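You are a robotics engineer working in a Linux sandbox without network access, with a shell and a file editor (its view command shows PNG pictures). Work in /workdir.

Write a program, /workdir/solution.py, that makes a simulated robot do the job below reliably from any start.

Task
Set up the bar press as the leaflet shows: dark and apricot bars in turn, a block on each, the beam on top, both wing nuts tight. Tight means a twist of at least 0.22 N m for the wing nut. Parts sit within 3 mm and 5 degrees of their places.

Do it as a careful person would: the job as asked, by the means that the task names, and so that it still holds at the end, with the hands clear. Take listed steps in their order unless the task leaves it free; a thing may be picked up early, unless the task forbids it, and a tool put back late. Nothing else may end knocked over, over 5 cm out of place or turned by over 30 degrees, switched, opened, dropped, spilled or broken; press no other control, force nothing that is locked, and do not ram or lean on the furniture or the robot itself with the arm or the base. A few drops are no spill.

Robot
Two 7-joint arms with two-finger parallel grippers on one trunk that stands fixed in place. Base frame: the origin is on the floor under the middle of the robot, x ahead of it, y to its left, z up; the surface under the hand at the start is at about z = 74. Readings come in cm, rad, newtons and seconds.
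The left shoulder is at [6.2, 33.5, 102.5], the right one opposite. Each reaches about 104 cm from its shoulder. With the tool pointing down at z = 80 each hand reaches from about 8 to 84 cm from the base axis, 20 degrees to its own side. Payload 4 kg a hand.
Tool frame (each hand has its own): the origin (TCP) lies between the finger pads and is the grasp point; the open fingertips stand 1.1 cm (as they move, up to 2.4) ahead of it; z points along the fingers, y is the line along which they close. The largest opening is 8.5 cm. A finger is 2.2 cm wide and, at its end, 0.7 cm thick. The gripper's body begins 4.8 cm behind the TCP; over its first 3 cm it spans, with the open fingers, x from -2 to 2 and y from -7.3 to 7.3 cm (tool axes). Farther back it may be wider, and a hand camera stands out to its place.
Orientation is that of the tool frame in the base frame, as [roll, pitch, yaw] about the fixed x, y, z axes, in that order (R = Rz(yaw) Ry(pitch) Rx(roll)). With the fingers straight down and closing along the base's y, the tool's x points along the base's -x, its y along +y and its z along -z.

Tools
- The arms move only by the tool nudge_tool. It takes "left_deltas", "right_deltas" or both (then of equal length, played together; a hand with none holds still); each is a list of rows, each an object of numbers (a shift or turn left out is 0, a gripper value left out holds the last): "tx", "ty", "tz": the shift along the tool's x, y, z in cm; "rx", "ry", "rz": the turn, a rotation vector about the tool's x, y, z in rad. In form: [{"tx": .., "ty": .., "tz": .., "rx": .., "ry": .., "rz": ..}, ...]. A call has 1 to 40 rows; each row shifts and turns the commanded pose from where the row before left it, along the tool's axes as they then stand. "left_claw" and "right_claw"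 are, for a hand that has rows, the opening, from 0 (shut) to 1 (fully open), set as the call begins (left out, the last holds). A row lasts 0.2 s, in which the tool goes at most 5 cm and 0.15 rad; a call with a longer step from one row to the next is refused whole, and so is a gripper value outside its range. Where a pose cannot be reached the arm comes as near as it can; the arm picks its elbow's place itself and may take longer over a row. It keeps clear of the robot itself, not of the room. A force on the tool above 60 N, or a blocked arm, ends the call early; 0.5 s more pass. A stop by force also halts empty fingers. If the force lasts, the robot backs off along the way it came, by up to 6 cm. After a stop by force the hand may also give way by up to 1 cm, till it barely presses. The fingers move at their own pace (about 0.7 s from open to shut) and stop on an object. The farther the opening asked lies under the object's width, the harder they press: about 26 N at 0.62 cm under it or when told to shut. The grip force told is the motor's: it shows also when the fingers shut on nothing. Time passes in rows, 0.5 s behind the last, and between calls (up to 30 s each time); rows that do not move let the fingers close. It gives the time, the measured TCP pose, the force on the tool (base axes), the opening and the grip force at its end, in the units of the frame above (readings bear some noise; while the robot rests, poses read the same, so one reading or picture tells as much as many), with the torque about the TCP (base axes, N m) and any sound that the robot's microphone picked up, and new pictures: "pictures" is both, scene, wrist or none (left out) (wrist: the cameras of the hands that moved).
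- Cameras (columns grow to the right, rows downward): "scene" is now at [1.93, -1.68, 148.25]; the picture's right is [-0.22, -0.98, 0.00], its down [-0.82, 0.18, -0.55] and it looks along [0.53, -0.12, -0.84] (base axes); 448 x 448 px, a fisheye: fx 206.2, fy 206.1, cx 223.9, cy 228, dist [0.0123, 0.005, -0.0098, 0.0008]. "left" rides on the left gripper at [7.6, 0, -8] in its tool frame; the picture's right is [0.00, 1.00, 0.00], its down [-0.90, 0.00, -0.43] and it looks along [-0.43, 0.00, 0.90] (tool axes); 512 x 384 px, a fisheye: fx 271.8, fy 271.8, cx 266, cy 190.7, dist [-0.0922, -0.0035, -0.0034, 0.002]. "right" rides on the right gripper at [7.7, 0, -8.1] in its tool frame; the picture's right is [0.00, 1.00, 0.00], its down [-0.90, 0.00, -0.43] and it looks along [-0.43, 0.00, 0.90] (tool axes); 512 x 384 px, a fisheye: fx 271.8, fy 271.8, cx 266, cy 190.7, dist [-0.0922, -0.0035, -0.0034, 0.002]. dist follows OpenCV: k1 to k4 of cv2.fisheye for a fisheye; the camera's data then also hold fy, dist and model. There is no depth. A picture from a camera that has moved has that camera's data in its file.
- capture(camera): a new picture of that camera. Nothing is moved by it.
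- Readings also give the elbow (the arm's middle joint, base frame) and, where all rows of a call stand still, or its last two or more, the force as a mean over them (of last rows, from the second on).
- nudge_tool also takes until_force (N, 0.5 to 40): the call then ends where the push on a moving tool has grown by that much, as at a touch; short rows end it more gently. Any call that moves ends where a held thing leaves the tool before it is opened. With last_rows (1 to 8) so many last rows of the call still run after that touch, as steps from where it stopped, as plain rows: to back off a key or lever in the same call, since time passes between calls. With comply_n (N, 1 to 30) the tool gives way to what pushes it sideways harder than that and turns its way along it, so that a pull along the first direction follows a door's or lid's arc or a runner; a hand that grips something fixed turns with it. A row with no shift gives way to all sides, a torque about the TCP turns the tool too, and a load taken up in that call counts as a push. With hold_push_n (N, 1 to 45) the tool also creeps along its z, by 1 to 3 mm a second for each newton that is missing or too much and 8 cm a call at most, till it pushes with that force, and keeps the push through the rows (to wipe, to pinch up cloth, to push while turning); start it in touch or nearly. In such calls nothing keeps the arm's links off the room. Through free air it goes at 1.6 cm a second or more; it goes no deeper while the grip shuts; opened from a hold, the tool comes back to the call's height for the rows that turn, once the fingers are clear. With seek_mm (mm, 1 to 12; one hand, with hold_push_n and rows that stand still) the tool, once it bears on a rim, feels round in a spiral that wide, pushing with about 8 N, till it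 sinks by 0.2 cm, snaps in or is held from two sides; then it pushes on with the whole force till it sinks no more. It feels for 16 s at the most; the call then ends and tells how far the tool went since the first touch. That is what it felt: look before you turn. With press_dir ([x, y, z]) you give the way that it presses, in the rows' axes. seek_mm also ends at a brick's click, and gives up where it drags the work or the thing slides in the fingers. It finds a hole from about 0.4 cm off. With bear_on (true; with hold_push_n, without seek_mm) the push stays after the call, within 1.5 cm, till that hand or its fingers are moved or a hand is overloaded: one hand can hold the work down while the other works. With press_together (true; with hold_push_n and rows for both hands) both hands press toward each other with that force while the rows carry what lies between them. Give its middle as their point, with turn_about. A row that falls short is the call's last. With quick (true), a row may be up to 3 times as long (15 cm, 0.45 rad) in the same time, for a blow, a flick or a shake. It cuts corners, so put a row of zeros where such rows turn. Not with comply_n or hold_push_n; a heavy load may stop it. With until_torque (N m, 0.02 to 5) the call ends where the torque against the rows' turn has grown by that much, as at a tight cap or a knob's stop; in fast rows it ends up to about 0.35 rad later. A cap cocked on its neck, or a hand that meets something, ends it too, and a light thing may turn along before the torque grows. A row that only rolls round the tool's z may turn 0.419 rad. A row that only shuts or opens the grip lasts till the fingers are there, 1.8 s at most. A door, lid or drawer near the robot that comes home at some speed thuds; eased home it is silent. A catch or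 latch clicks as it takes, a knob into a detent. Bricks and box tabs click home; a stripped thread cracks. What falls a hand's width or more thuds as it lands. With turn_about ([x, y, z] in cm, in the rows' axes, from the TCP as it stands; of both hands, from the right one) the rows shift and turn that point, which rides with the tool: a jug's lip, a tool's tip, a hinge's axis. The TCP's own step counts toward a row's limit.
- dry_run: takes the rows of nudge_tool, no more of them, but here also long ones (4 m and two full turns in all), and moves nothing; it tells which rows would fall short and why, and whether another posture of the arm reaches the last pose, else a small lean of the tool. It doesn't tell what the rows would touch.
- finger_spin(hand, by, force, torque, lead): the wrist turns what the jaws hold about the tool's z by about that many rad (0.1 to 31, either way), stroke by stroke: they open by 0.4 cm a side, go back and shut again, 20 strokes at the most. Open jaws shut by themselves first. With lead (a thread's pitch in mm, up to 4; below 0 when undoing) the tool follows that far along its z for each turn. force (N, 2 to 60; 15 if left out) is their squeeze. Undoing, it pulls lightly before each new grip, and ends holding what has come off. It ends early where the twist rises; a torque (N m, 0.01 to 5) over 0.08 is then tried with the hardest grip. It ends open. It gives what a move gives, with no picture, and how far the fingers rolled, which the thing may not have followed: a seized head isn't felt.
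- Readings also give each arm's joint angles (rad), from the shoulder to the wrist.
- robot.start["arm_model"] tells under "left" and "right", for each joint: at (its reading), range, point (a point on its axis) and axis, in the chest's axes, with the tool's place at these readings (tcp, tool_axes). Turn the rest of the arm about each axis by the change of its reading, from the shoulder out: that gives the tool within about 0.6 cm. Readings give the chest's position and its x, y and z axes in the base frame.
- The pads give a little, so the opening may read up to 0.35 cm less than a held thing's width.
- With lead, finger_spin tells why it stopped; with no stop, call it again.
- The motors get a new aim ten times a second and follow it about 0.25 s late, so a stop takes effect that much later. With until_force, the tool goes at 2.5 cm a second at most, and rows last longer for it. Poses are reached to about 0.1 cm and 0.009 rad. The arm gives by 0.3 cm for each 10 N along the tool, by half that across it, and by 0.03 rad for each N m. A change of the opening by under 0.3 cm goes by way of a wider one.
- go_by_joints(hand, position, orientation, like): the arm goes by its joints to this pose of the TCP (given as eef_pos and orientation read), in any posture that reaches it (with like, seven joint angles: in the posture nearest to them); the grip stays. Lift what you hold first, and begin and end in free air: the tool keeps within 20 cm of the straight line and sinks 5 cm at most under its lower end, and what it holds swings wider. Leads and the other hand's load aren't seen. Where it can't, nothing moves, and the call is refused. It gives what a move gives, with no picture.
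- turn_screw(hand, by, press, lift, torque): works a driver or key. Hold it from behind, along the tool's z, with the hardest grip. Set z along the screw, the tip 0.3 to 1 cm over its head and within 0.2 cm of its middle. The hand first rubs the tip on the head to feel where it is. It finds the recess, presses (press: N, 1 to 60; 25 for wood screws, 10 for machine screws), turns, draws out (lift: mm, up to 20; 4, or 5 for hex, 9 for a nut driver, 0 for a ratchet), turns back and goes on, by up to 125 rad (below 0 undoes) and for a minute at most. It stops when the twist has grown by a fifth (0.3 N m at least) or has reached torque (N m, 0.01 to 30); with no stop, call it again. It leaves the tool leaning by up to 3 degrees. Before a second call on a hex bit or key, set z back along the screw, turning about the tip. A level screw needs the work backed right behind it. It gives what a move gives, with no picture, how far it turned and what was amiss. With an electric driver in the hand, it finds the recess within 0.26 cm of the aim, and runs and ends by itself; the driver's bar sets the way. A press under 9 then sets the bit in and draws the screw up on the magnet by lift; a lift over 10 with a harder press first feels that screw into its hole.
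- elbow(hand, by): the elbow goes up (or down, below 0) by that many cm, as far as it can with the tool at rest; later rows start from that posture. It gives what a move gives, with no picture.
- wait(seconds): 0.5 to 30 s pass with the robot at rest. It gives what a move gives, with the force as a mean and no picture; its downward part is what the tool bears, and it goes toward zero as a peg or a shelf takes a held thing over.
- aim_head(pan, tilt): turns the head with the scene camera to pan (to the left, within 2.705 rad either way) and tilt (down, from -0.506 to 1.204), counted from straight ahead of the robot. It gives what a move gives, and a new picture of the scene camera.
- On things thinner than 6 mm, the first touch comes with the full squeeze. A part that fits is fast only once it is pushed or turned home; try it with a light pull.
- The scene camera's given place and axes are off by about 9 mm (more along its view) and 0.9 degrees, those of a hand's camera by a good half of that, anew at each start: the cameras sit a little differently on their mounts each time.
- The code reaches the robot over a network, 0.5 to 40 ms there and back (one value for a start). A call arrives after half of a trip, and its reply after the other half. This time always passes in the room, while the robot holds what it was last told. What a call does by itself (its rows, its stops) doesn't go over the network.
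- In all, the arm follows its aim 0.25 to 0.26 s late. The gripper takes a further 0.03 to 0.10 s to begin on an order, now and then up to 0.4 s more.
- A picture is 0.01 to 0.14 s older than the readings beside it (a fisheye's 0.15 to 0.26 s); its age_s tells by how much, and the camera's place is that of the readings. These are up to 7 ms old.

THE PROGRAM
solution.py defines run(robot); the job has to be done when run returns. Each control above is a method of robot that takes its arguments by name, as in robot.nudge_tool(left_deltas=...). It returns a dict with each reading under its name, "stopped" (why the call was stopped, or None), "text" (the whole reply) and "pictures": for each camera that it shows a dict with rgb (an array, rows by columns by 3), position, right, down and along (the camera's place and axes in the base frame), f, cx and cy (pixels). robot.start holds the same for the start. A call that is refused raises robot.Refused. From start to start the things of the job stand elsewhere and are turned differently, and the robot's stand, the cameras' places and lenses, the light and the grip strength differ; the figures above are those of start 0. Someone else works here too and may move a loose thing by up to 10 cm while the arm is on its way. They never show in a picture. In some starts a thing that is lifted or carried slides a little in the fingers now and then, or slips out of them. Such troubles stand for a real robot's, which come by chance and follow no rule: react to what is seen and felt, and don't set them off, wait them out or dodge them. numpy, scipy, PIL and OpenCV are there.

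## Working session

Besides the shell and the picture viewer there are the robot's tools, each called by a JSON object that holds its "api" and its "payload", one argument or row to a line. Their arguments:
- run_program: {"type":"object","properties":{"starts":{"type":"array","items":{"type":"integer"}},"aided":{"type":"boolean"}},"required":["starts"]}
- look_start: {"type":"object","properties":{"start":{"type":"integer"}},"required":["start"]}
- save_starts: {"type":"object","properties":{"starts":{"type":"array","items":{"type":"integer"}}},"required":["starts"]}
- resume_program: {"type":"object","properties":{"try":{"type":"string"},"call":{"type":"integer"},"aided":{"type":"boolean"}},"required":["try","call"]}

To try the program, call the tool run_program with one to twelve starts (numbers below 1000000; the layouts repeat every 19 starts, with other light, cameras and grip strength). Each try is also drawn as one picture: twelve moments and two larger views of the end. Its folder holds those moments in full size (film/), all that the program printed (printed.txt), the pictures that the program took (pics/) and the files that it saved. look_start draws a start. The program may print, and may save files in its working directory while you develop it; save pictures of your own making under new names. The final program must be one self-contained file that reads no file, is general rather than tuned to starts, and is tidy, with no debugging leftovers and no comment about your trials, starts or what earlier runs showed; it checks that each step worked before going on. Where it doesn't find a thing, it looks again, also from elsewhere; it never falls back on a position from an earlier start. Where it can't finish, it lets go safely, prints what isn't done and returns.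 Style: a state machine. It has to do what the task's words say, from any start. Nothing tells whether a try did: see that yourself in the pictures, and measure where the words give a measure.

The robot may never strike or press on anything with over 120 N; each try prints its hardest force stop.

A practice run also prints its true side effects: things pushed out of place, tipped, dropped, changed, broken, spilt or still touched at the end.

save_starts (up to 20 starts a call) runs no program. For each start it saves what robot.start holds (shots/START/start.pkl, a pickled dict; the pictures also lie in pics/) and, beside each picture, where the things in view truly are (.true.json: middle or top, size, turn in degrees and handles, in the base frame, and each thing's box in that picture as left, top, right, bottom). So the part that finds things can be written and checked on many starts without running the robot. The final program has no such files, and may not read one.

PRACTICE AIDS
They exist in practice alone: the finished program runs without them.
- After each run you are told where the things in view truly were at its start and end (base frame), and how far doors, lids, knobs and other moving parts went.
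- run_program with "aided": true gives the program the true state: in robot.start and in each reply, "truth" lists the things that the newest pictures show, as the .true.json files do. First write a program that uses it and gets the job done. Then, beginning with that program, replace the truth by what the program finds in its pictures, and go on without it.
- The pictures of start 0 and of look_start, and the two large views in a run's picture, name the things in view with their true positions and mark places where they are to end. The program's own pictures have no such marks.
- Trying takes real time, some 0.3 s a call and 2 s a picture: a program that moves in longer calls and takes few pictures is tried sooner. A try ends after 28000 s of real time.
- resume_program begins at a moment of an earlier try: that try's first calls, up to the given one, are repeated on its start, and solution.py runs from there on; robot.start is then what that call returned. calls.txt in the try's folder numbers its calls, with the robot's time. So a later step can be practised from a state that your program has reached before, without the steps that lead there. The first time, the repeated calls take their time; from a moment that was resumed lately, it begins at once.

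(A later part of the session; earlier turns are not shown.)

```bash
cd /workdir; cat src/f_grips.py src/g_cell.py src/g_plan.py
```

```text
# ---------------------------------------------------------------- grips and places

@dataclass(eq=False)
class Grip:
    """The tool's pose in a thing's frame, the width between the pads, and how awkward the grip is.

    With a `cant`, the hand comes that much askew and the thing straightens between the closing pads.
    """
    pose: np.ndarray
    width: float
    cost: float
    cant: np.ndarray = None

    def on(self, thing):
        """The tool's pose for taking the thing."""
        return thing.pose @ (self.pose if self.cant is None else self.cant @ self.pose)

    def hand(self, gap_each_side):
        return hand_shape(self.opening(gap_each_side), self.width)

    def opening(self, gap_each_side):
        return min(self.width + 2 * gap_each_side, FULL_OPENING)

    def spans(self, opening):
        """Whether shut fingers that stand at this opening have the thing between them."""
        return -min(0.45, 0.6 * self.width) < opening - self.width < 0.25


def grips(point, across, width, depths, degrees, sideways=(0,), cost=0.0):
    """Grips that close along the y of the axes `across` and come at the point from above or at an angle about that y.

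    The fingertips pass the point by one of the `depths`; `sideways` shifts the point along x.
    """
    return [Grip(shift(x) @ shift(*point) @ across @ turn(z=flip) @ turn(y=np.radians(angle)) @ FINGERS_DOWN
                 @ shift(z=depth - fingertip_reach(width)), width, cost + 1.5 * (depths[0] - depth) + 0.25 * abs(x))
            for x in sideways for flip in (0, np.pi) for angle in degrees for depth in depths]


ALONG_X, ALONG_Y, ALONG_Z = turn(z=np.pi / 2), np.eye(4), turn(x=np.pi / 2)
LEANS = (0, -7, 7, -15, 15, -25, 25, -35, 35)
ALL_ROUND = range(-180, 180, 10)
FITTING_GRIPS = {
    WALL: grips((0, 0, 3.3), ALONG_Y, 1.0, [0.75], LEANS),
    PLATE: grips((0, 0, 2.6), ALONG_Y, 0.3, [0.85, 0.5], LEANS, (0, -2.3, 2.3)),
    BAR: grips((0, 0, 1.5), ALONG_Y, 3.0, [0.6, 0.3], LEANS, (0, -1.6, 1.6)),
    BLOCK: grips((0, 0, 2.9), ALONG_Y, 1.6, [1.0, 0.5], LEANS),
    BEAM: grips((0, 0, 0.9), ALONG_Y, 2.8, [0.65, 0.3], LEANS, (0, -3, 3, -6, 6))
    + [replace(grip, cant=shift(y=1.4 * side) @ turn(x=-angle * side) @ shift(y=-1.4 * side))
       for side in (-1, 1) for angle in (0.2, 0.28) for grip in grips((0, 0, 0.9), ALONG_Y, 2.8, [0.5], [0], cost=10 * angle)],
    NUT: grips((0, 0, 0.7), ALONG_Y, 1.75, [0.45], [0]),
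}
OTHER_GRIPS = {
    WALL: grips((0, 0, 2.2), ALONG_Z, 4.4, [0.3], ALL_ROUND, (0, -4, 4)),
    PLATE: grips((0, 0, 1.8), ALONG_Z, 3.6, [0.8, 0.05], ALL_ROUND, (0, -3, 3)),
    BAR: grips((0, 0, 1), ALONG_X, 7.6, [0.5, 0.1, -0.3], ALL_ROUND, cost=0.5)
    + grips((0, 0, 1), ALONG_Y, 3.0, [0.5, 0.1, -0.3, -0.5], ALL_ROUND, (0, -2, 2))
    + grips((0, 0, 1), ALONG_Z, 2.0, [0.5, 0, -0.5], ALL_ROUND, (0, -2, 2)),
    BLOCK: grips((0, 0, 0.9), ALONG_X, 7.8, [0.5, 0.1], ALL_ROUND, cost=0.7) + grips((0, 0, 2.9), ALONG_X, 5.1, [0.5, 0.1], ALL_ROUND)
    + grips((0, 0, 1.8), ALONG_Z, 3.6, [0.5, 0.1], ALL_ROUND, cost=0.5) + grips((0, 0, 0.9), ALONG_Y, 3.1, [0.5, 0.1], ALL_ROUND, cost=0.3),
    BEAM: grips((0, 0, 0.8), ALONG_Z, 1.6, [0.6], ALL_ROUND, (0, -5, 5))
    + grips((0, 0, 1.1), ALONG_Y, 2.8, [0.3, 0], ALL_ROUND, (0, -5, 5)),
    NUT: grips((0, 0, 0.7), ALONG_Y, 1.75, [0.3], LEANS) + grips((0, 0, 1.6), ALONG_X, 4.24, [0.6], LEANS, cost=0.5)
    + [grip for cant in (-0.37, 0.37) for grip in grips((0, 0, 1.45), turn(z=cant) @ ALONG_X, 4.1, np.arange(1.0, 0.35, -0.06),
                                                        [side * angle for side in (-1, 1) for angle in range(72, 100, 4)])],
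}
UPSIDE_DOWN = {shape: shift(z=shape.high[2]) @ turn(x=np.pi) for shape in (WALL, PLATE, BAR, BEAM)}


def same_poses(shape, pose):
    """All the poses in which the shape looks as it does in this one."""
    if shape is WALL:
        return [pose, pose @ UPSIDE_DOWN[WALL] @ HALF_TURN]
    poses = [pose, pose @ HALF_TURN]
    return poses + [p @ UPSIDE_DOWN[shape] for p in poses if shape in UPSIDE_DOWN]


def right_way_up(thing):
    """The thing in the one of its like poses that is most upright."""
    return replace(thing, pose=max(same_poses(thing.shape, thing.pose), key=lambda pose: round(pose[2, 2], 3)))


@dataclass(eq=False)
class Place:
    """Where a part goes, in the base's frame. It meets the press `entry` above its seat, and is let go up to `drop` above."""
    name: str
    seat: np.ndarray
    entry: float
    drop: float = 0.0
    part: Thing = None

    @property
    def dip(self):
        return 0.44 * (self.name == "wall")

    @property
    def slant(self):
        return shift(x=-0.3) @ turn(y=0.05) if self.name == "wall" else np.eye(4)

    @property
    def probes(self):
        steps = (0, 0.06, -0.06, 0.12, -0.12, 0.18, -0.18)
        if self.name == "wall":
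            return [(0, y) for y in steps]
        return sorted(itertools.product(steps, (0, 0.12, -0.12)), key=lambda probe: np.hypot(*probe))[:9]


def places():
    """The parts' places in the leaflet's order. The base's x points to the robot's left."""
    across, cells = turn(z=np.pi / 2), SLOT_PITCH * np.array([1.5, 0.5, -0.5, -1.5])
    return ([Place("wall", turn(z=yaw) @ shift(0, GROOVE_Y, -GROOVE_DEPTH), GROOVE_DEPTH) for yaw in (0, np.pi)]
            + [Place("plate", shift(k * SLOT_PITCH) @ across, MOULD_TOP) for k in (0, 1, -1, 2, -2)]
            + [Place(name, shift(x) @ across, MOULD_TOP, 3.0) for name, x in zip(["dark bar", "apricot bar"] * 2, cells)]
            + [Place("block", shift(x, 0, 2.0) @ across, MOULD_TOP - 2.0) for x in cells]
            + [Place("beam", shift(z=SHOULDER_TOP), STUD_TOP - SHOULDER_TOP)]
            + [Place("nut", shift(x, 0, SHOULDER_TOP + 1.6), STUD_TOP - SHOULDER_TOP - 1.6) for x in (-STUD_X, STUD_X)])


@dataclass
class Transfer:
    """A way to carry a thing: the hand, its grip, the pose in which the thing is let go, and what for."""
    thing: Thing
    hand: str
    grip: Grip
    goal: np.ndarray
    cost: float
    purpose: str = "fit"
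# ---------------------------------------------------------------- moving about the table

PARKS = {"left": tool_pose((32, 48, 104), 0.5), "right": tool_pose((32, -48, 104), -0.5)}
SURVEY = {"left": [(36, 36), (64, 36), (64, 10), (36, 10)], "right": [(36, -16), (64, -16), (64, -44), (36, -44)]}
THREE_SIDES = ((1.9, 0.5), (0, 0.15), (-1.9, 0.45))
SIX_SIDES = ((2.0, 0.6), (1.0, 0.55), (0, 0.05), (0, -0.5), (-1.0, 0.55), (-2.0, 0.6))


class Cell:
    """The arms among the known things. As a rule one hand works while the other is parked."""

    def __init__(self, robot):
        self.arms = Arms(robot)
        self.things = [TABLE, SHOULDER_BAR]
        self.loads = {}
        self.busy = set(HANDS)
        self.sweeps = 0

    def named(self, *names):
        return [thing for thing in self.things if thing.name in names]

    def apart_from(self, part):
        return [thing for thing in self.things if thing is not part]

    def held(self, hand):
        """The hand's load, with its pose in the base frame."""
        return replace(self.loads[hand], pose=self.arms.pose(hand) @ self.loads[hand].pose)

    def is_free(self, hand, pose, also=()):
        return self.arms.kinematics[hand].spare(pose) > 0 and clearance(hand_shape(), pose, [*self.things, *also]) > 1

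    def raised(self, hand, pose, floor):
        """The pose lifted until the hand and its load are above the floor."""
        lift = floor - lowest(hand_shape(1.0), pose)
        if hand in self.loads:
            lift = max(lift, floor - lowest(self.loads[hand].shape, pose @ self.loads[hand].pose))
        return self.arms.kinematics[hand].within_reach(shift(z=lift) @ pose) if lift > 0.7 else pose

    def route(self, hand, goal):
        """Up and across to the goal or a pose over it; higher if the leaflet is in the way."""
        start = self.arms.pose(hand)
        for floor in FREE_AIR_Z + np.array([0, 7, 14]):
            up, over = self.raised(hand, start, floor), self.raised(hand, goal, floor)
            across = self.arms.leg(hand, up, over, 4.5)
            if all(clearance(hand_shape(), pose, self.named("leaflet")) > 1 for pose in across[::2]):
                break
        return [over] if up is start else [up, over]

    def go(self, hand, route, **options):
        stopped = self.arms.move({hand: route}, **options)
        if stopped:
            raise Setback(f"the {hand} arm was {stopped}")

    def feel(self, hand, travel, force, step=0.4):
        """Moves the hand by a vector, `step` cm a row, till it meets that force. Tells whether it did."""
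        return self.arms.nudge({hand: self.arms.steps(hand, travel, step)}, until_force=force) is not None

    def park(self, hand):
        if hand in self.busy:
            self.go(hand, self.route(hand, PARKS[hand]))
            self.busy.remove(hand)

    def travel(self, hand, goal, opening=None, alone=True):
        """Takes the hand to a pose, swiftly through free air and gently down among the things."""
        if alone:
            self.park(other_hand(hand))
        self.busy.add(hand)
        route = self.route(hand, goal)
        self.go(hand, route, **claw(hand, opening))
        if abs(self.arms.joints(hand)[2]) > 0.7:
            log("elbow", self.arms.joints(hand))
            self.arms.call("elbow", hand=hand, by=20)
        if route[-1] is not goal:
            self.go(hand, [goal], speed=2, until_force=10)
        if gap(self.arms.pose(hand), goal)[0] > 1.5:
            raise Setback(f"the {hand} arm did not get where it should")

    def look_from(self, hand, pose, alone=True):
        self.travel(hand, pose, FULL_OPENING, alone)
        return self.arms.look(hand)[0]

    def vantage(self, hand, target, distance, yaws, slants, sideways=0.0, also=()):
        """The first free pose that shows the target; yaws count from the way the shoulder faces it."""
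        x, y, _ = target - self.arms.kinematics[hand].shoulder
        for yaw, slant, farther in itertools.product(yaws, slants, (0, 5)):
            pose = view_pose(target, distance + farther, np.arctan2(y, x) + yaw, slant) @ shift(y=sideways)
            if self.is_free(hand, pose, also):
                return pose
        return None

    def nearest_hands(self, point):
        return sorted(HANDS, key=lambda hand: np.linalg.norm(point - self.arms.kinematics[hand].shoulder))

    def look_round(self, target, distance, hands=None, sides=THREE_SIDES):
        """Views of a spot from several sides, each given as yaw and slant."""
        views = []
        for yaw, slant in sides:
            for hand in hands or self.nearest_hands(target):
                pose = self.vantage(hand, target, distance, yaw * np.array([1, 0.7, 0.4]), slant + np.array([0, -0.2, 0.2, -0.45, 0.4]))
                if pose is not None:
                    views.append(self.look_from(hand, pose))
                    break
        return views

    def sweep(self):
        """Views of the whole table from both hands, each time from somewhat different spots."""
        back, views = 4 * (self.sweeps % 3), []
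        self.sweeps += 1
        self.busy = set(HANDS)
        for hand in HANDS:
            self.go(hand, [self.raised(hand, self.arms.pose(hand), FREE_AIR_Z + 7)], **claw(hand, FULL_OPENING))
        for spots in zip(*SURVEY.values()):
            poses = {hand: view_pose(np.array([x - back, y, MAT_Z]), 36, 0, 0.09 + back / 30) for hand, (x, y) in zip(HANDS, spots)}
            if views:
                self.arms.move({hand: [pose] for hand, pose in poses.items()})
            else:
                for hand, pose in poses.items():
                    self.arms.take_posture(hand, pose)
            views += self.arms.look(*HANDS)
        return views
# ---------------------------------------------------------------- planning

MEETING_POINT = (42, 0, 96)
HAND_GAP = 0.6
STAND_OFF = 12.0
HOVER = 3.5


def offering(hand, roll, lean):
    """The pose in which a hand holds its load out toward the other hand."""
    return shift(*MEETING_POINT) @ turn(x=-lean * SIDES[hand]) @ FINGERS_DOWN @ turn(z=roll)


def attitude_of(thing):
    """How the thing is tilted, whichever way it faces."""
    return turn(z=-heading(thing.pose)) @ shift(*-thing.pose[:3, 3]) @ thing.pose


class Planner(Cell):
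    """Works out how `part` gets to `place`: which hand takes it how, and where to."""

    def __init__(self, robot):
        super().__init__(robot)
        self.base = self.place = self.part = self.transfer = None
        self.failures = Counter()

    def strain(self, hand, pose):
        """How awkward a pose is for the arm; infinite if it is out of reach."""
        spare, lean = self.arms.kinematics[hand].spare(pose), np.arccos(min(1, -pose[2, 2]))
        return lean + lean ** 2 + 2 * max(0, 0.4 - spare) if spare > 0 else np.inf

    def is_held(self, part):
        return part is self.part and bool(self.loads)

    def holds(self, part, to_fit, hands=HANDS):
        """The hands and grips that reach the part, each with its cost; the easiest come first."""
        choices = FITTING_GRIPS[part.shape] + ([] if to_fit else OTHER_GRIPS[part.shape])
        if self.is_held(part):
            (hand, load), = self.loads.items()
            grip = Grip(inverse(load.pose), self.transfer.grip.width, 0.0)
            suits = grip.width == choices[0].width and (part.shape is not NUT or load.pose[2, 2] < -0.998)
            return [(hand, grip, 0.0)] if suits or not to_fit else []
        found = []
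        for grip in choices:
            tool = grip.on(part)
            if tool[2, 2] < -0.4 and lowest(grip.hand(0.45), tool) > TABLE_Z - 0.1:
                found += [(hand, grip, grip.cost + self.strain(hand, tool) + self.failures[hand, grip]) for hand in hands]
        return sorted((hold for hold in found if hold[2] < np.inf), key=lambda hold: hold[2])

    def has_room(self, part, grip, giver=None):
        """Whether the open hand can come in round the part, also beside a hand that gives it."""
        hand, tool = grip.hand(0.45), grip.on(part)
        things = self.apart_from(part) + [part]
        if giver:
            taker, far = other_hand(giver.name), tool @ shift(z=-STAND_OFF)
            if (SIDES[taker] * (giver.pose - tool)[1, 2] < 0.3 or self.strain(taker, far) == np.inf
                    or any(clearance(hand, tool @ shift(z=-back), [giver]) < HAND_GAP for back in (0, 3, 6))):
                return False
        return self.is_held(part) or all(clearance(hand, shift(z=0.1) @ tool @ shift(z=-back), things) > 0.1 for back in (0, HOVER))

    def plan(self, part, goals, purpose, giver=None, rise=3.0, drop=0.0):
        """The easiest transfer of the part to one of the goals in which the hand touches nothing else, or None.

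        The hand has to reach `rise` above the goal, and may let go up to `drop` above it.
        """
        options, goals = [], np.array(goals).reshape(-1, 4, 4)
        for hand, grip, cost in self.holds(part, purpose == "fit", [other_hand(giver.name)] if giver else HANDS):
            ends = goals @ grip.pose
            heights = (ends[:, 2, :3] @ grip.hand(0.25).corners.T).min(1) + ends[:, 2, 3]
            options += [Transfer(part, hand, grip, goals[k], cost + self.strain(hand, shift(z=rise) @ ends[k]), purpose)
                        for k in np.flatnonzero((ends[:, 2, 2] < -0.3) & (heights > MAT_Z + 0.1))]
        has_room = functools.cache(lambda grip: self.has_room(part, grip, giver))
        for option in sorted((option for option in options if option.cost < np.inf), key=lambda option: option.cost):
            for height in np.arange(drop * 0.8, drop + 0.01, 0.1) if has_room(option.grip) else ():
                goal = shift(z=height) @ option.goal
                if clearance(option.grip.hand(0.25), goal @ option.grip.pose, self.apart_from(part)) > 0.1:
                    return replace(option, goal=goal)
        return None

    def plan_fitting(self, part, giver=None):
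        seat = self.base.pose @ self.place.seat
        goals = same_poses(part.shape, seat)
        if part.shape is NUT:  # a far stud is reached with the hand leaning a little
            leans = [turn(*lean * unit(np.cross(seat[:3, 3] - arm.shoulder, (0, 0, 1))))
                     for arm in self.arms.kinematics.values() for lean in (0, 0.04, 0.07, 0.1)]
            goals = [shift(*seat[:3, 3]) @ lean @ turn(z=yaw) for lean in leans for yaw in np.arange(0, 2 * np.pi, np.pi / 3)]
        return self.plan(part, goals, "fit", giver, self.place.entry + 1, self.place.drop)

    def free_poses(self, part):
        """Upright poses for the part on clear spots of the mat; roomy ones that both hands reach come first."""
        others = [thing for thing in self.apart_from(part) if thing.name not in ("table", "mat")]
        spots = apply(self.named("mat")[0].pose, level_grid(((-37.5, 37.5), (-13.5, 13.5)), 3, 0).reshape(-1, 3))
        room = np.min([thing.distance(spots, plumb=True) for thing in others], axis=0).clip(max=9)
        reaches = [np.linalg.norm((spots - arm.shoulder)[:, :2], axis=1) for arm in self.arms.kinematics.values()]
        awkward = sum(np.maximum(np.abs(reach - 48) - 12, 0) for reach in reaches)
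        poses = (shift(*spots[index]) @ turn(z=yaw) for index in np.argsort(0.3 * awkward - room)[:60]
                 for yaw in np.arange(0, np.pi, np.pi / 6))
        return list(itertools.islice((pose for pose in poses if clearance(part.shape, pose, others) > 2), 90))

    def handy_poses(self, part):
        """Free poses from which the part can be fitted."""
        poses, known = self.free_poses(part), self.things
        self.things = self.apart_from(part)
        handy = list(itertools.islice((pose for pose in poses if self.plan_fitting(replace(part, pose=pose))), 18))
        self.things = known
        return handy

    def plan_setting_down(self, part, spots, attitude):
        return self.plan(part, [goal for spot in spots for flip in (np.eye(4), HALF_TURN)
                                for goal in same_poses(part.shape, spot @ flip @ on_level(part.shape, attitude))], "set down")

    def can_offer(self, hand, tool, part):
        """Whether there is room for the hand and for the part that it holds out."""
        return self.is_free(hand, tool) and clearance(part.shape, part.pose, self.apart_from(self.part)) > 1

    def plan_handing_over(self, part):
        """A transfer to the other hand, which can then fit the part."""
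        plans = []
        for hand, grip, cost in itertools.islice((hold for hold in self.holds(part, False) if self.has_room(part, hold[1])), 150):
            if plans and cost > min(plan.cost for plan in plans) - 3.0:
                break
            for tool in (offering(hand, roll, lean) for roll in np.arange(0, 2 * np.pi, np.pi / 6) for lean in (0.8, 1.2)):
                offered = replace(part, pose=tool @ inverse(grip.pose))
                onward = self.can_offer(hand, tool, offered) and self.plan_fitting(right_way_up(offered), Thing(hand, grip.hand(0.5), tool))
                if onward:
                    plans.append(Transfer(part, hand, grip, offered.pose, cost + self.strain(hand, tool) + onward.cost, "hand over"))
        return min(plans, key=lambda plan: plan.cost, default=None)

    def ways(self, part):
        """The ways to go on with a part, best first: fit it, stand it up, hand it over, or bring it to a handier spot."""
        yield self.plan_fitting(part)
        spots, tipping = self.handy_poses(part), np.arctan2(part.shape.high[1], part.shape.middle[2])
        for tilt in (0, 0.3, -0.3, 0.45, -0.45):
            if abs(tilt) + 0.1 < tipping:
                yield self.plan_setting_down(part, spots, turn(x=tilt))
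        yield self.plan_handing_over(part)
        yield self.plan_setting_down(part, spots, attitude_of(part))

    def make_plan(self):
        transfer = next(filter(None, self.ways(self.part)), None)
        if not transfer:
            raise Setback(f"there is no way to take the {self.part.name}")
        self.transfer = transfer
        log("  plan", transfer.purpose, transfer.hand, transfer.grip.width, transfer.cost, "at", self.part.middle, "tilt", np.degrees(np.arccos(self.part.pose[2, 2].clip(-1, 1))), "grip", transfer.grip.pose[:3, 3], transfer.grip.pose[:3, 2])
```

```bash
cd /workdir; sed -n 1,300p src/h_job.py
```

```text
# ---------------------------------------------------------------- the job

STOCK = {"wall": 2, "plate": 5, "beam": 1, "apricot bar": 2, "block": 4, "dark bar": 2, "nut": 2}
THREAD_PITCH = 0.125
TIGHT_TWIST = 0.34
PATIENCE = 110


class Job(Planner):
    """The state machine: each state is a method that gives the next one.

    survey > calibrate > take_stock > choose > inspect > pick > align > insert > press_home > choose ... > finish.
    A nut goes align > start_nut > tighten. A part that lies awkwardly goes by set_down or hand_over.
    A setback leads to recover, and from there to search, restock, resight or give_up.
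    """

    def __init__(self, robot):
        super().__init__(robot)
        self.places, self.views, self.area = places(), [], None
        self.origins, self.phantoms = {}, []
        self.patience, self.setbacks, self.misses = PATIENCE, 0, 0

    def step(self, state):
        """Runs one state. Each state uses up some of the patience for the present place, a setback more."""
        self.patience -= 1
        try:
            if self.patience == 0:
                raise Setback("this takes too many tries")
            return state()
        except (Setback, ArithmeticError, LookupError, ValueError) as setback:
            log("SETBACK", state.__name__, setback if isinstance(setback, Setback) else traceback.format_exc())
            print(f"Setback in {state.__name__}: {setback}.")
            self.setbacks += 1
            self.patience -= 5
            return self.recover if self.patience > -30 else None

    def open_places(self):
        return [place for place in self.places if place.part is None]

    def fitted(self):
        return [place.part for place in self.places if place.part]

    def loose(self, name):
        return [thing for thing in self.named(name) if thing not in self.fitted()]

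    # ------------------------------------------------------------ looking about

    def survey(self):
        self.things = [TABLE, SHOULDER_BAR]
        self.arms.mounts.update(self.arms.given_mounts)
        self.views = self.sweep()
        self.base = self.find_one("base", WORK_AREA)
        self.base.pose = shift(*self.base.pose[:2, 3], MAT_Z + BASE_HEIGHT) @ turn(z=heading(self.base.pose) % np.pi)
        views = best_views(self.views, self.base, [], 12)
        fit(self.base, views, (20, 14, 10, 6), FIXED_HEIGHT, colour=golden, calibrate=HANDS)
        fit(self.base, views, (4, 3, 2), FIXED_HEIGHT, calibrate=HANDS)
        behind = np.round(self.base.pose[:2, 3])[:, None] + ((6, 40), (-42, 42))
        self.things += find("leaflet", self.views, behind, self.things, 1)
        return self.calibrate

    def find_one(self, name, area):
        found = find(name, self.views, area, self.things, 1)
        if not found:
            raise Setback(f"the {name} is not to be seen")
        self.things += found
        return found[0]

    def calibrate(self):
        """Corrects the places of the hand cameras, till all their views of the base agree."""
        for hand in reversed(HANDS):
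            self.views += self.look_round(self.base.pose[:3, 3], 27, [hand])
        views = best_views(self.views, self.base, [], 12)
        fit(self.base, views, (20, 14, 10, 6), colour=golden, calibrate=HANDS)
        fit(self.base, views, (4, 3), calibrate=HANDS)
        self.base.pose[2, 3] = MAT_Z + BASE_HEIGHT
        match = fit(self.base, views, (4, 3, 2, 2), ALL_FREE * (1, 1, 0, 1, 1, 1), calibrate=HANDS, axes=self.base.pose)
        log("calibrated", match, self.base.pose[:3, 3], heading(self.base.pose))
        if match < 0.7:
            raise Setback("the views of the base do not agree")
        self.area = np.round(self.find_one("mat", WORK_AREA).pose[:2, 3])[:, None] + ((-20, 42), (-64, 48))
        self.things += find("tray", self.views, WORK_AREA, self.things, 1)
        return self.take_stock

    def take_stock(self):
        """Forgets the loose parts that the views do not show, and finds those that are missing."""
        racked = []
        for name, count in STOCK.items():
            for part in self.loose(name):
                if refine(replace(part), self.views, self.apart_from(part), FIXED_HEIGHT) < 0.6 * KINDS[name].least_match:
                    log("forgotten", name, part.middle)
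                    self.things.remove(part)
            found = find(name, self.views, self.area, self.things + self.phantoms, count - len(self.named(name)))
            self.things += found
            racked += [part for part in found if part.shape in (WALL, PLATE)]
            log(name, [thing.middle.round(1).tolist() for thing in found])
        self.things += [Thing("rack", RACK, part.pose @ shift(z=part.shape.high[2])) for part in racked]
        return self.choose

    # ------------------------------------------------------------ fetching a part

    def choose(self):
        if not self.open_places():
            return self.finish
        if self.place is not self.open_places()[0]:
            self.place, self.part, self.transfer = self.open_places()[0], None, None
            self.patience, self.setbacks, self.phantoms, self.failures = PATIENCE, 0, [], Counter()
        name = self.place.name
        parts = [self.part] if self.part in self.things else self.loose(name)
        if not parts or self.misses and len(self.named(name)) < STOCK[name]:
            return self.search
        self.transfer = min(filter(None, map(self.plan_fitting, parts)), key=lambda plan: plan.cost, default=None)
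        self.part, self.misses = self.transfer.thing if self.transfer else parts[0], 0
        return self.inspect

    def inspect(self):
        """Looks at the part from both sides, since it may have been moved, and plans how to take it."""
        part, name = self.part, self.part.name
        target = self.origins[name] = part.middle
        hands, yaw = self.nearest_hands(target), 0.0
        if self.transfer:
            hand, tool = self.transfer.hand, self.transfer.grip.on(part)
            hands, yaw = (hand, other_hand(hand)), wrap(heading(tool) - self.arms.kinematics[hand].bearing(tool))
        poses = ((hand, self.vantage(hand, target, 17 + 1.3 * part.shape.high[0], (yaw, yaw / 2, 0), (0.26, 0.55, 0.8, 0, -0.3), side))
                 for hand in hands for side in (-8, 8, 0))
        self.views = [self.look_from(*pair) for pair in itertools.islice((pair for pair in poses if pair[1] is not None), 2)]
        self.things.remove(part)
        guesses = [replace(part)] + find(name, self.views, around(target, part.shape.high[0] + 5), self.things, 1)
        matches = [refine(guess, self.views, self.things, FIXED_HEIGHT) + 0.03 * rank for rank, guess in enumerate(guesses)]
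        log("inspect", name, hands[0], np.array(matches), "moved by", guesses[np.argmax(matches)].middle - target)
        if max(matches) < 0.45:
            self.phantoms.append(part)
            raise Setback(f"the {name} is not where it was")
        return self.go_for(guesses[np.argmax(matches)])

    def go_for(self, part):
        self.part = part
        self.things.append(part)
        if part.shape is WALL:
            turn_slots_right(part, self.views, neighbours(part, self.things, 12))
            refine(part, self.views, self.things, FIXED_HEIGHT)
        self.make_plan()
        return self.pick

    def pick(self):
        hand, grip, part = self.transfer.hand, self.transfer.grip, self.part
        roomy = part.shape is not PLATE and clearance(grip.hand(0.7), shift(z=0.1) @ grip.on(part), self.things) > 0.1
        self.travel(hand, grip.on(part) @ shift(z=-HOVER), grip.opening(0.7 if roomy else 0.45))
        view, = self.arms.look(hand)
        seen, others = replace(part), neighbours(part, self.things, 12)
        match = fit(seen, [view], (8, 4, 2), FIXED_HEIGHT, others)
        log("  hover", match, seen.middle - part.middle, roomy)
        if match < 0.3 or np.linalg.norm(seen.middle - part.middle) > 0.4:
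            raise Setback(f"the {part.name} is not where it was")
        fit(part, self.views + [view], (4, 2, 2), FIXED_HEIGHT, others)
        self.loads[hand] = self.grasp(hand, grip, part)
        self.things.remove(part)
        if part.shape is NUT and part.middle[2] > self.base.pose[2, 3] + SHOULDER_TOP and self.is_threaded():
            self.arms.roll(hand, max(0, 1.6 - self.arms.rolled(hand)), 0.12, until_torque=0.25)
            return self.tighten
        caught = self.feel(hand, (0, 0, HOVER), 12, 0.5)
        self.check_load()
        if caught:
            self.let_go(self.held(hand).pose, 0.45)
            raise Setback(f"the {part.name} is caught on something")
        return self.examine if self.transfer.purpose == "hand over" else self.onward()

    def grasp(self, hand, grip, part):
        """Goes in from just behind the part and shuts the fingers on it. Gives the part in the tool's frame."""
        tool = grip.on(part)
        if part.shape is NUT or grip.width > 7:
            self.arms.settle(hand, tool @ shift(z=-2.2), np.zeros(3))
        else:
            self.arms.move({hand: [tool @ shift(z=-2.2)]}, speed=0.5, until_force=6)
        to_ground = 0.25 * (part.shape is PLATE and grip.width > 1)
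        self.feel(hand, ((tool - self.arms.pose(hand))[:3, 3] @ tool[:3, 2] + to_ground) * tool[:3, 2], 6, 0.4 - to_ground)
        log("  at grip", (inverse(tool) @ self.arms.pose(hand))[:3, 3], self.arms.force(hand), self.arms.reading["stopped"] or "")
        if gap(tool, self.arms.pose(hand))[0] > 0.5:
            raise Setback(f"the fingers met something before the {part.name}")
        self.arms.set_opening(hand, 0)
        log("  closed", (inverse(tool) @ self.arms.pose(hand))[:3, 3], self.arms.force(hand), self.arms.opening(hand), self.arms.reading[f"{hand}_gripper_force"])
        if not grip.spans(self.arms.opening(hand)):
            raise Setback(f"the {part.name} is not between the fingers")
        x, _, z = (inverse(self.arms.pose(hand)) @ tool)[:3, 3]
        return replace(part, pose=shift(x, 0, z) @ inverse(grip.pose))

    def onward(self):
        return {"fit": self.align, "set down": self.set_down, "hand over": self.hand_over}[self.transfer.purpose]

    def has_grip(self):
        return self.transfer.grip.spans(self.arms.opening(self.transfer.hand))

    def check_load(self):
        if not self.has_grip():
            raise Setback(f"the {self.part.name} has slipped out of the fingers")

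    def carry(self, goal):
        """Takes the load to a pose, with care over the last cm of the way down. Tells whether it got there freely."""
        hand = self.transfer.hand
        self.travel(hand, shift(z=2) @ goal)
        self.check_load()
        touched = self.feel(hand, (0, 0, -2), 4, 0.5)
        self.check_load()
        return not touched

    def let_go(self, pose, gap_each_side):
        """Opens the fingers and draws them back; the part is then taken to be at the pose."""
        hand = self.transfer.hand
        self.arms.set_opening(hand, self.transfer.grip.opening(gap_each_side))
        self.part = replace(self.loads.pop(hand), pose=pose)
        self.things.append(self.part)
        self.go(hand, [self.arms.pose(hand) @ shift(z=-3)], speed=1.5)

    def set_down(self):
        hand, goal = self.transfer.hand, self.transfer.goal
        self.carry(shift(z=-0.3) @ goal @ inverse(self.loads[hand].pose))
        log("  set down", (self.held(hand).pose - goal)[:3, 3], goal[:3, 3], goal[2, 2])
        self.let_go(goal, 0.7)
        return self.choose if self.patience > 0 else self.finish

    def examine(self):
        """The free hand sees how the part sits in the fingers, and the way on is planned for that."""
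        hand, other = self.transfer.hand, other_hand(self.transfer.hand)
        load = self.loads[hand]
        offers = [offering(hand, roll, lean) for lean in (0.8, 0.4) for roll in (0, np.pi, np.pi / 2, -np.pi / 2)]
        self.travel(hand, max(offers, key=lambda tool: self.can_offer(hand, tool, replace(load, pose=tool @ load.pose))))
        views, held, fingers = self.arms.look(hand), self.held(hand), self.arms.body(hand)
        for yaws in ((1.5, 1.2, 0.9), (2.4, 2.1, 1.8)):
            pose = self.vantage(other, held.middle, 22, SIDES[other] * np.array(yaws), (0.8, 0.6), also=[held, fingers])
            if pose is not None:
                views.append(self.look_from(other, pose, alone=False))
        self.park(other)
        self.check_load()
        guesses = [replace(load, pose=fingers.pose @ shift(x, 0, z) @ turn(y=pitch) @ load.pose)
                   for x, z, pitch in itertools.product((0, -0.6, 0.6), (0, 0.6), (0, -0.15, 0.15))]
        matches = [fit(guess, views, (9, 6, 4, 2, 2), IN_FINGERS, [fingers], axes=fingers.pose) for guess in guesses]
        if max(matches) > 0.4:
            held = guesses[np.argmax(matches)]
        log("examined", len(views), max(matches), (inverse(fingers.pose) @ held.pose @ inverse(load.pose))[:3, 3], rotation_vector(inverse(fingers.pose) @ held.pose @ inverse(load.pose)))
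        if held.shape is WALL:
            turn_slots_right(held, views, [fingers])
        load.pose = min(same_poses(load.shape, inverse(fingers.pose) @ held.pose), key=lambda pose: round(pose[2, 2], 3))
        self.part = self.held(hand)
        self.make_plan()
        return self.onward()

    def hand_over(self):
        giver, taker = self.transfer.hand, other_hand(self.transfer.hand)
        self.travel(giver, self.transfer.goal @ self.transfer.grip.pose)
        self.check_load()
        part, fingers = right_way_up(self.held(giver)), self.arms.body(giver)
        onward = self.plan_fitting(part, fingers)
        if not onward:
            raise Setback(f"the {taker} hand cannot take the {part.name} over")
        log("  taker", onward.cost, onward.grip.pose[:3, 3], onward.grip.pose[:3, 2], onward.grip.on(part)[:3, 2])
        self.travel(taker, onward.grip.on(part) @ shift(z=-STAND_OFF), onward.grip.opening(0.55), alone=False)
        self.go(taker, [onward.grip.on(part) @ shift(z=-HOVER)], speed=2, until_force=6)
        match = fit(part, self.arms.look(taker), (6, 3, 2), ALL_FREE * 0.03, [fingers])
        log("  hover", match, part.middle - self.held(giver).middle)
        self.check_load()
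        load = self.grasp(taker, onward.grip, part)
        self.arms.set_opening(giver, self.transfer.grip.opening(0.5))
        self.loads, self.transfer = {taker: load}, onward
        self.go(giver, [self.arms.pose(giver) @ shift(z=-STAND_OFF)], speed=1.5)
        self.check_load()
        return self.examine

    # ------------------------------------------------------------ fitting a part

    def seat(self):
        """The place in the base's frame. Plates, bars and blocks go by the walls, which have some play."""
        if self.place.name in ("wall", "beam", "nut"):
            return self.place.seat
        walls = [(inverse(self.base.pose) @ place.part.pose - place.seat)[:3, 3] for place in self.places[:2]]
        x, y, _ = np.mean(walls, axis=0)
        return shift(x, y) @ self.place.seat @ turn(z=(walls[1][0] - walls[0][0]) / (2 * GROOVE_Y))

    def tool_at(self, height, offset=np.eye(4)):
        """The tool's pose with its load that far above the seat, and offset in the base's axes."""
        load, seat = self.loads[self.transfer.hand], self.seat()
        middle = shift(*seat[:3, 3])
        seats = same_poses(load.shape, self.base.pose @ shift(z=height) @ middle @ offset @ inverse(middle) @ seat)
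        if load.shape is NUT:
            seats = [shift(*(seats[0] - self.transfer.goal)[:3, 3]) @ self.transfer.goal]
        return min(seats, key=lambda seat: gap(seat, self.transfer.goal)[1]) @ inverse(load.pose)

    def height(self):
        """How far the load is above its seat."""
        return self.held(self.transfer.hand).pose[2, 3] - (self.base.pose @ self.place.seat)[2, 3]

    def move_base(self, pose):
        for part in self.fitted():
            part.pose = pose @ inverse(self.base.pose) @ part.pose
        self.base.pose = pose

    def measure(self):
        """Fits the load, the base and its walls to a picture taken just above the place."""
        hand = self.transfer.hand
        view, = self.arms.look(hand)
        self.check_load()
        held, base = self.held(hand), replace(self.base)
```

```bash
cd /workdir; sed -n 301,600p src/h_job.py; cat devrun.py
```

```text
        before = held.pose  # dev
        match = fit(held, [view], (6, 3, 2), np.array([0.01, 0.03, 0.01, 0, 0.001, 0.004]), axes=view.tool)
        log("  load", match, (inverse(view.tool) @ held.pose @ inverse(before) @ view.tool)[:3, 3] * 10, rotation_vector(inverse(view.tool) @ held.pose @ inverse(before) @ view.tool) * 1000)
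        if match < 0.33 and not self.setbacks:
            raise Setback(f"the {held.name} seems to have shifted in the fingers")
        self.loads[hand].pose = inverse(view.tool) @ held.pose
        match = fit(base, [view], (6, 3, 2), FIXED_HEIGHT * 0.03, self.fitted() + [held])
        log("  base", match, (inverse(self.base.pose) @ base.pose)[:3, 3] * 10, heading(inverse(self.base.pose) @ base.pose) * 1000)
        if match < 0.45:
            raise Setback("the base is not where it was")
        self.move_base(base.pose)
        for place in self.places[:2]:
            if place.part:
                place.part.pose = self.base.pose @ place.seat
                others = [part for part in self.fitted() if part is not place.part] + [held, self.base]
                fit(place.part, [view], (4, 2, 2), FIXED_HEIGHT * 0.05, others)
                log("  wall", (inverse(self.base.pose @ place.seat) @ place.part.pose)[:3, 3] * 10, heading(inverse(self.base.pose @ place.seat) @ place.part.pose) * 1000)

    def align(self):
        if not self.carry(self.tool_at(self.place.entry + self.place.dip + 0.7, self.place.slant)):
            raise Setback(f"the {self.part.name} met the press too early")
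        return self.start_nut if self.place.name == "nut" else self.insert

    def enter(self):
        """Tries the spots round the place one by one, till the load sinks in."""
        hand, place = self.transfer.hand, self.place
        rim = place.entry + place.dip
        for count, (x, y) in enumerate(place.probes):
            if count % 3 == 0:
                self.measure()
            leading = self.seat()[:3, 3] + (WALL.high[0] * (place.name == "wall"), 0, 0)
            tip = apply(inverse(self.tool_at(0)) @ self.base.pose, leading)
            if self.arms.settle(hand, self.tool_at(rim + 0.3, shift(x, y) @ place.slant), tip):
                log_state(f"settled {x, y}")
                self.feel(hand, (0, 0, -0.8), 2.5, 0.15)
            log_state("entered")
            self.check_load()
            if self.height() < rim - 0.3:
                return
            if self.height() > rim + 0.25:
                raise Setback(f"the {place.name} met the press too early")
            self.arms.nudge({hand: self.arms.steps(hand, (0, 0, 0.5), 0.5)})
        raise Setback(f"the {place.name} does not go in")

    def insert(self):
        """A wall goes in with one end first, slides to the groove's end, and is then set level and outward."""
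        hand, place = self.transfer.hand, self.place
        self.enter()
        if place.name == "wall":
            along = self.base.pose[:3, 0]
            self.feel(hand, 0.7 * along, 2.5, 0.1)
            log_state("slid")
            ahead = (self.held(hand).pose - self.tool_at(0) @ self.loads[hand].pose)[:3, 3]
            self.arms.move({hand: [shift(*ahead - 0.03 * along - (0, 0, 0.35)) @ self.tool_at(0)]}, speed=0.3, until_force=4)
            log_state("level")
        release = self.transfer.goal[2, 3] - (self.base.pose @ place.seat)[2, 3] if place.drop else -0.3
        self.feel(hand, (0, 0, release - self.height()), 5, 0.2)
        log_state("seated")
        if place.name == "wall":
            self.feel(hand, 0.25 * (self.base.pose @ place.seat)[:3, 1], 2.0, 0.1)
        self.let_go(self.base.pose @ self.seat(), 0.3)
        return self.press_home

    def press_home(self):
        """Presses on the part with shut fingers, and so feels whether it is at the right height."""
        hand, part = self.transfer.hand, self.part
        self.arms.set_opening(hand, 0)
        tips = np.array([(x, 0, fingertip_reach(0)) for x in (-1.1, 1.1)])
        top = apply(part.pose, (0, 0, part.shape.high[2]))[2]

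        def standing():
            return apply(self.arms.pose(hand), tips)[:, 2].min() - top

        self.feel(hand, (0, 0, -standing() - 0.5), 5, 0.3)
        height = standing()
        log("  pressed", height)
        if abs(height) > 0.25:
            raise Setback(f"the {part.name} is not seated")
        self.place.part = part
        self.go(hand, [shift(z=3) @ self.arms.pose(hand)], speed=1.5)
        return self.choose

    # ------------------------------------------------------------ the nuts

    def start_nut(self):
        hand, arms = self.transfer.hand, self.arms
        arms.roll(hand, -2.5 - arms.rolled(hand))
        self.transfer.goal = self.held(hand).pose
        self.measure()
        arms.settle(hand, self.tool_at(self.place.entry + 0.4), self.loads[hand].pose[:3, 3])
        log_state("settled")
        touched = self.feel(hand, (0, 0, -0.9), 2.5, 0.15)
        log_state("touched")
        self.check_load()
        if not touched or self.height() > self.place.entry + 0.25:
            raise Setback("the nut does not sit on the stud")
        arms.roll(hand, 4.1, 0.25, hold_push_n=3)
        log_state("turned")
        if not self.is_threaded():
            raise Setback("the nut's thread has not caught")
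        return self.tighten

    def is_threaded(self):
        """Tries the nut with a light pull."""
        holds = self.feel(self.transfer.hand, (0, 0, 0.4), 3, 0.1)
        self.check_load()
        return holds

    def twist(self):
        """The torque with which the nut resists."""
        hand = self.transfer.hand
        return -self.arms.torque(hand) @ self.arms.pose(hand)[:3, 2]

    def tighten(self):
        """Half a turn a stroke, following the thread, until the twist stays up."""
        hand, arms = self.transfer.hand, self.arms
        height, turned = self.height(), np.pi
        self.part = self.held(hand)
        del self.loads[hand]
        for _ in range(30):
            sink = np.clip(height, 0, THREAD_PITCH * turned / (2 * np.pi))
            height -= sink
            arms.set_opening(hand, 5.4)
            back = np.pi if arms.rolled(hand) > 0 else 0
            arms.nudge({hand: [{"tz": sink}] + [{"rz": -back / 8}] * 8})
            arms.set_opening(hand, 0)
            self.check_load()
            before = arms.pose(hand)
            stopped = arms.roll(hand, np.pi, 0.4 if height > 0.25 else 0.12, until_torque=0.25)
            turned = abs(rotation_vector(inverse(before) @ arms.pose(hand))[2])
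            log("  stroke", height, turned, bool(stopped), arms.opening(hand), arms.force(hand), arms.torque(hand), arms.joints(hand))
            for _ in range(10 if stopped or self.twist() > 0.12 else 0):
                arms.nudge({hand: [{"rz": 0.05}] + [{}] * 3})
                log("    twist", self.twist(), arms.opening(hand), arms.force(hand))
                if self.twist() > TIGHT_TWIST:
                    return self.leave_nut(height)
        raise Setback("the nut does not get tight")

    def leave_nut(self, height):
        hand = self.transfer.hand
        if height > 0.45:
            raise Setback("the nut is stuck above the beam")
        self.arms.set_opening(hand, 5.4)
        self.place.part = replace(self.part, pose=self.base.pose @ self.place.seat)
        self.things.append(self.place.part)
        self.go(hand, [self.arms.pose(hand) @ shift(z=-4)], speed=1.5)
        return self.choose

    # ------------------------------------------------------------ setbacks and the end

    def back_away(self, hand):
        if hand in self.loads:
            goal = shift(z=3) @ self.arms.pose(hand)
        else:
            goal = self.arms.pose(hand) @ shift(z=-3)
            if self.arms.opening(hand) > 0.1:
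                self.arms.set_opening(hand, self.arms.opening(hand) + 0.6)
        if self.arms.move({hand: [goal]}, speed=1.5):  # the first move after a slip ends at once
            self.go(hand, [goal], speed=1.5)

    def recover(self):
        """Backs away, and goes on from what the hands still hold."""
        self.arms.wait()
        if self.transfer:
            self.failures[self.transfer.hand, self.transfer.grip] += 0.5
        if self.loads and not self.has_grip():
            self.part, self.loads = self.held(self.transfer.hand), {}
            log("lost at", self.part.middle)
        for hand in sorted(self.busy, key=lambda hand: (hand in self.loads, hand)):
            self.back_away(hand)
        if self.patience <= 0:
            return self.give_up
        if self.place is None:
            return self.survey
        if self.place.part:
            return self.choose
        if self.loads:
            return self.resight
        return self.restock if self.setbacks % 4 == 3 or self.misses == 1 else self.search

    def resight(self):
        """The free hand sees anew where the base stands."""
        views = self.look_round(self.base.pose[:3, 3], 27, [other_hand(self.transfer.hand)])
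        guesses = [replace(self.base)] + find("base", views, around(self.base.middle, 26), self.named("mat"), 1)
        matches = [refine(guess, views, self.fitted(), FIXED_HEIGHT) for guess in guesses]
        log("resight", matches, [guess.middle - self.base.middle for guess in guesses])
        if max(matches) > 0.5:
            poses = same_poses(BASE, guesses[np.argmax(matches)].pose)
            self.move_base(min(poses, key=lambda pose: gap(pose, self.base.pose)[1]))
        return self.examine

    def restock(self):
        for hand in HANDS:
            self.park(hand)
        self.views = self.sweep()
        return self.take_stock

    def search(self):
        """Looks round the spot where the part was last, or farther off after a miss. It may lie anyhow."""
        name, angle = self.place.name, 2.4 * self.misses
        self.things, self.transfer = self.apart_from(self.part), None
        spot = self.part.middle if self.part else self.origins.get(name, self.base.middle)
        centre = np.r_[(spot[:2] + 13 * min(self.misses, 1) * np.array([np.cos(angle), np.sin(angle)])).clip(*self.area.T), MAT_Z + 2.6]
        self.views = self.look_round(centre, 24, sides=SIX_SIDES)
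        seats = {place: self.base.pose @ place.seat for place in self.open_places() if place.name == name}
        hints = [seat for seat in seats.values() if np.linalg.norm((seat[:3, 3] - centre)[:2]) < 10]
        if name == "nut":
            hints = [seat @ shift(z=z) @ turn(z=yaw) for seat in hints for z in (0.3, 0.9) for yaw in np.arange(0, np.pi, np.pi / 8)]
        hints += [thing.pose for thing in find(name, self.views, around(centre, 18), self.things, 1)]
        part = locate(name, self.views, centre, self.things, hints)
        self.misses = 0 if part else self.misses + 1
        if not part:
            raise Setback(f"no {name} is to be seen")
        for place, seat in seats.items():
            seated = any(np.all(np.array(gap(pose, seat)) < (0.5, 0.15)) for pose in same_poses(part.shape, part.pose))
            if seated and name not in ("wall", "nut") and self.failures[place] < 2:
                self.place, self.part = place, part
                return self.reach_seat
        return self.go_for(right_way_up(part))

    def reach_seat(self):
        """Brings a hand over a part that has fallen into its place."""
        self.failures[self.place] += 1
        self.part.pose = self.base.pose @ self.seat()
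        self.things.append(self.part)
        self.transfer = self.plan_fitting(replace(self.part, pose=shift(z=6) @ self.part.pose))
        if not self.transfer:
            raise Setback(f"no hand reaches the {self.part.name} in its place")
        self.travel(self.transfer.hand, self.transfer.goal @ self.transfer.grip.pose @ shift(z=-3), 0)
        return self.press_home

    def give_up(self):
        """Puts what the hand holds down on a clear spot of the mat, or else right where it is."""
        if not self.loads:
            return self.finish
        hand = self.transfer.hand
        self.part = self.held(hand)
        transfer = self.plan_setting_down(self.part, self.free_poses(self.part), attitude_of(self.part))
        if transfer and self.patience > -12:
            self.transfer = transfer
            return self.set_down
        self.feel(hand, (0, 0, TABLE_Z - lowest(self.part.shape, self.part.pose)), 4)
        self.let_go(self.held(hand).pose, 0.5)
        return self.finish

    def finish(self):
        for hand in HANDS:
            self.park(hand)

    def report(self):
        missing = Counter(place.name for place in self.open_places())
        if missing:
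            print("Not done: " + ", ".join(f"{count} x {name}" for name, count in missing.items()) + " not fitted.")
        else:
            print("The press is set up and both wing nuts are tight.")


def run(robot):
    job = Job(robot)
    state = job.survey
    while state:
        state = job.step(state)
    job.report()
import pickle, os, time, traceback, json, random
np.set_printoptions(precision=2, suppress=True, linewidth=200)
LOG = open('log.txt', 'w')
JOB = []
def log(*a):
    print(f"[{JOB[0].arms.reading['clock']:.0f}s #{JOB[0].arms.robot.calls}]", *[round(float(x), 3) if isinstance(x, (float, np.floating)) else x for x in a], file=LOG, flush=True)
def log_state(tag):
    self = JOB[0]; hand = self.transfer.hand
    seat, axes = self.tool_at(0), self.base.pose[:3, :3]
    step = self.arms.pose(hand) @ inverse(seat)
    held = self.held(hand).pose; want = seat @ self.loads[hand].pose
    log("  " + tag, (held[:3, 3] - want[:3, 3]) @ axes * 10, (rotation_vector(step) @ axes * 1000).round(), self.arms.force(hand) @ axes, bool(self.arms.reading["stopped"]), self.arms.opening(hand))
class Counted:
    def __init__(self, robot): self.r, self.calls, self.start, self.Refused = robot, 0, robot.start, robot.Refused
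    def __getattr__(self, name):
        def call(**k):
            self.calls += 1
            reply = getattr(self.r, name)(**k)
            if name == 'capture':
                A = JOB[0].arms; h = k['camera']
                pickle.dump((reply['pictures'][h], h, A.pose(h), A.opening(h), reply.get('truth')), open(f'view{self.calls:04d}.pkl', 'wb'))
            elif reply.get('sound') or 'thud' in reply.get('text', '') or 'crack' in reply.get('text', ''):
                log('SOUND', reply.get('sound'))
            return reply
        return call
SHAPES = dict(BASE=BASE, WALL=WALL, PLATE=PLATE, BAR=BAR, BLOCK=BLOCK, BEAM=BEAM, NUT=NUT, MAT=MAT, TRAY=TRAY, LEAFLET=LEAFLET, RACK=RACK, TABLE=TABLE.shape, SB=SHOULDER_BAR.shape)
def dump(job):
    nm = {id(v): k for k, v in SHAPES.items()}
    idx = lambda t: next((i for i, x in enumerate(job.things) if x is t), None)
    pickle.dump(job.arms.mounts, open('mounts.pkl', 'wb'))
    pickle.dump(dict(things=[(t.name, nm[id(t.shape)], t.pose) for t in job.things], mounts=dict(job.arms.mounts), parts=[idx(p.part) for p in job.places],
                     part=job.part and (idx(job.part), job.part.name, nm[id(job.part.shape)], job.part.pose), place=job.place and job.places.index(job.place),
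                     loads={h: t.pose for h, t in job.loads.items()}, transfer=job.transfer and (job.transfer.hand, job.transfer.grip.pose, job.transfer.grip.width, job.transfer.goal, job.transfer.purpose),
                     state=job.now, events=dict(job.events), area=job.area, busy=job.busy, start={k: v for k, v in job.arms.reading.items() if k != 'pictures'}, calls=job.arms.robot.calls),
                open(f'state{job.arms.robot.calls:04d}.pkl', 'wb'))
def restore(robot, path):
    d = pickle.load(open(path, 'rb'))
    c = Counted(robot); c.start = {**d['start'], **robot.start, 'pictures': pickle.load(open('/workdir/shots/0/start.pkl', 'rb'))['pictures']}; c.calls = d['calls']
    job = DevJob(c); JOB.append(job)
    job.things = [Thing(n, SHAPES[s], p) for n, s, p in d['things']]
    job.arms.mounts.update(d['mounts']); job.area = d['area']; job.busy = d['busy']; job.base, = job.named('base'); job.events = d['events']
    for p, i in zip(job.places, d['parts']): p.part = None if i is None else job.things[i]
    if d['place'] is not None: job.place = job.places[d['place']]
    if d['part']: i, n, s, p = d['part']; job.part = Thing(n, SHAPES[s], p) if i is None else job.things[i]
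    job.loads = {h: replace(job.part, pose=p) for h, p in d['loads'].items()}
    if d['transfer']: h, g, w, goal, purpose = d['transfer']; job.transfer = Transfer(job.part, h, Grip(g, w, 0), goal, 0, purpose)
    return job, getattr(job, d['state'])
START = os.getcwd().split('start')[-1]
SCEN = json.load(open('/workdir/scen.json')).get(START, '')
class DevJob(Job):
    """SCEN: 'index[event]' list of the places to do; events: l/m/a/h/f drops, s slide, b base off"""
    def __init__(self, robot):
        super().__init__(robot)
        items = [(int(''.join(c for c in i if c.isdigit())), ''.join(c for c in i if c.isalpha())) for i in SCEN.split()]
        self.todo = [k for k, _ in items] or list(range(18)); self.events = {k: e for k, e in items if e}; self.rnd = random.Random(int(START))
    def open_places(self): return [self.places[k] for k in self.todo if self.places[k].part is None]
    def align(self):
        k = self.places.index(self.place); e = self.events.get(k, ''); self.events[k] = e[1:]; e = e[:1]
        if not e: return super().align()
        A, hand, rnd = self.arms, self.transfer.hand, self.rnd; wide = claw(hand, self.transfer.grip.width + 0.5)
        goal = self.tool_at(self.place.entry + self.place.dip + 0.7, self.place.slant); log('INJECT', e)
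        if e == 's':
            self.loads[hand].pose = shift(rnd.uniform(-.4, .4), 0, rnd.uniform(-.3, .3)) @ turn(y=rnd.uniform(-.08, .08)) @ self.loads[hand].pose; return super().align()
        if e == 'b':
            self.move_base(shift(rnd.uniform(-4, 4), rnd.uniform(-4, 4)) @ self.base.pose @ turn(z=0.1)); self.make_plan(); return super().align()
        if e == 'l':
            A.move({hand: [shift(rnd.uniform(-1, 1), rnd.uniform(-1, 1), rnd.uniform(1, 3)) @ A.pose(hand)]}, speed=1.0)
            A.nudge({hand: A.steps(hand, (0, -1, 2), 0.8)}, **wide)
        elif e == 'm':
            route = self.route(hand, shift(z=2) @ goal); self.go(hand, route[:1])
            P = A.leg(hand, A.pose(hand), route[-1], 4.5); k = int(len(P) * rnd.uniform(0.2, 0.6))
            self.go(hand, [P[k]]); A.move({hand: [P[min(k + 3, len(P) - 1)]]}, **wide)
        elif e == 'f':
            spot = self.free_poses(self.part)[rnd.randrange(30)]; t = shift(*spot[:2, 3], 86) @ turn(x=0.5) @ shift(*-A.pose(hand)[:3, 3]) @ A.pose(hand)
            self.travel(hand, t); A.set_opening(hand, self.transfer.grip.width + 2)
        else:
            off = shift(rnd.uniform(-1, 1), rnd.uniform(-1, 1), 2) if e == 'h' else shift(z=0.5)
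            self.travel(hand, off @ goal); A.set_opening(hand, self.transfer.grip.width + 0.5)
        A.wait(); self.feel(hand, (0, 0, 2), 8); A.set_opening(hand, 0); self.check_load(); return super().align()
def run(robot):
    if robot.start['clock'] > 1:
        job, state = restore(robot, open('/workdir/resume.txt').read().strip())
    else:
        job = DevJob(Counted(robot)); JOB.append(job); state = job.survey
    while state:
        job.now = state.__name__
        if job.now in ('choose', 'search', 'examine', 'hand_over', 'set_down'): dump(job)
        if job.now not in ('choose', 'inspect', 'pick', 'align', 'insert', 'press_home'): log('>', job.now)
        try:
            state = job.step(state)
        except Exception:
            log(traceback.format_exc()); print(traceback.format_exc()[-300:]); break
    log("END", len(job.fitted())); job.report()
```

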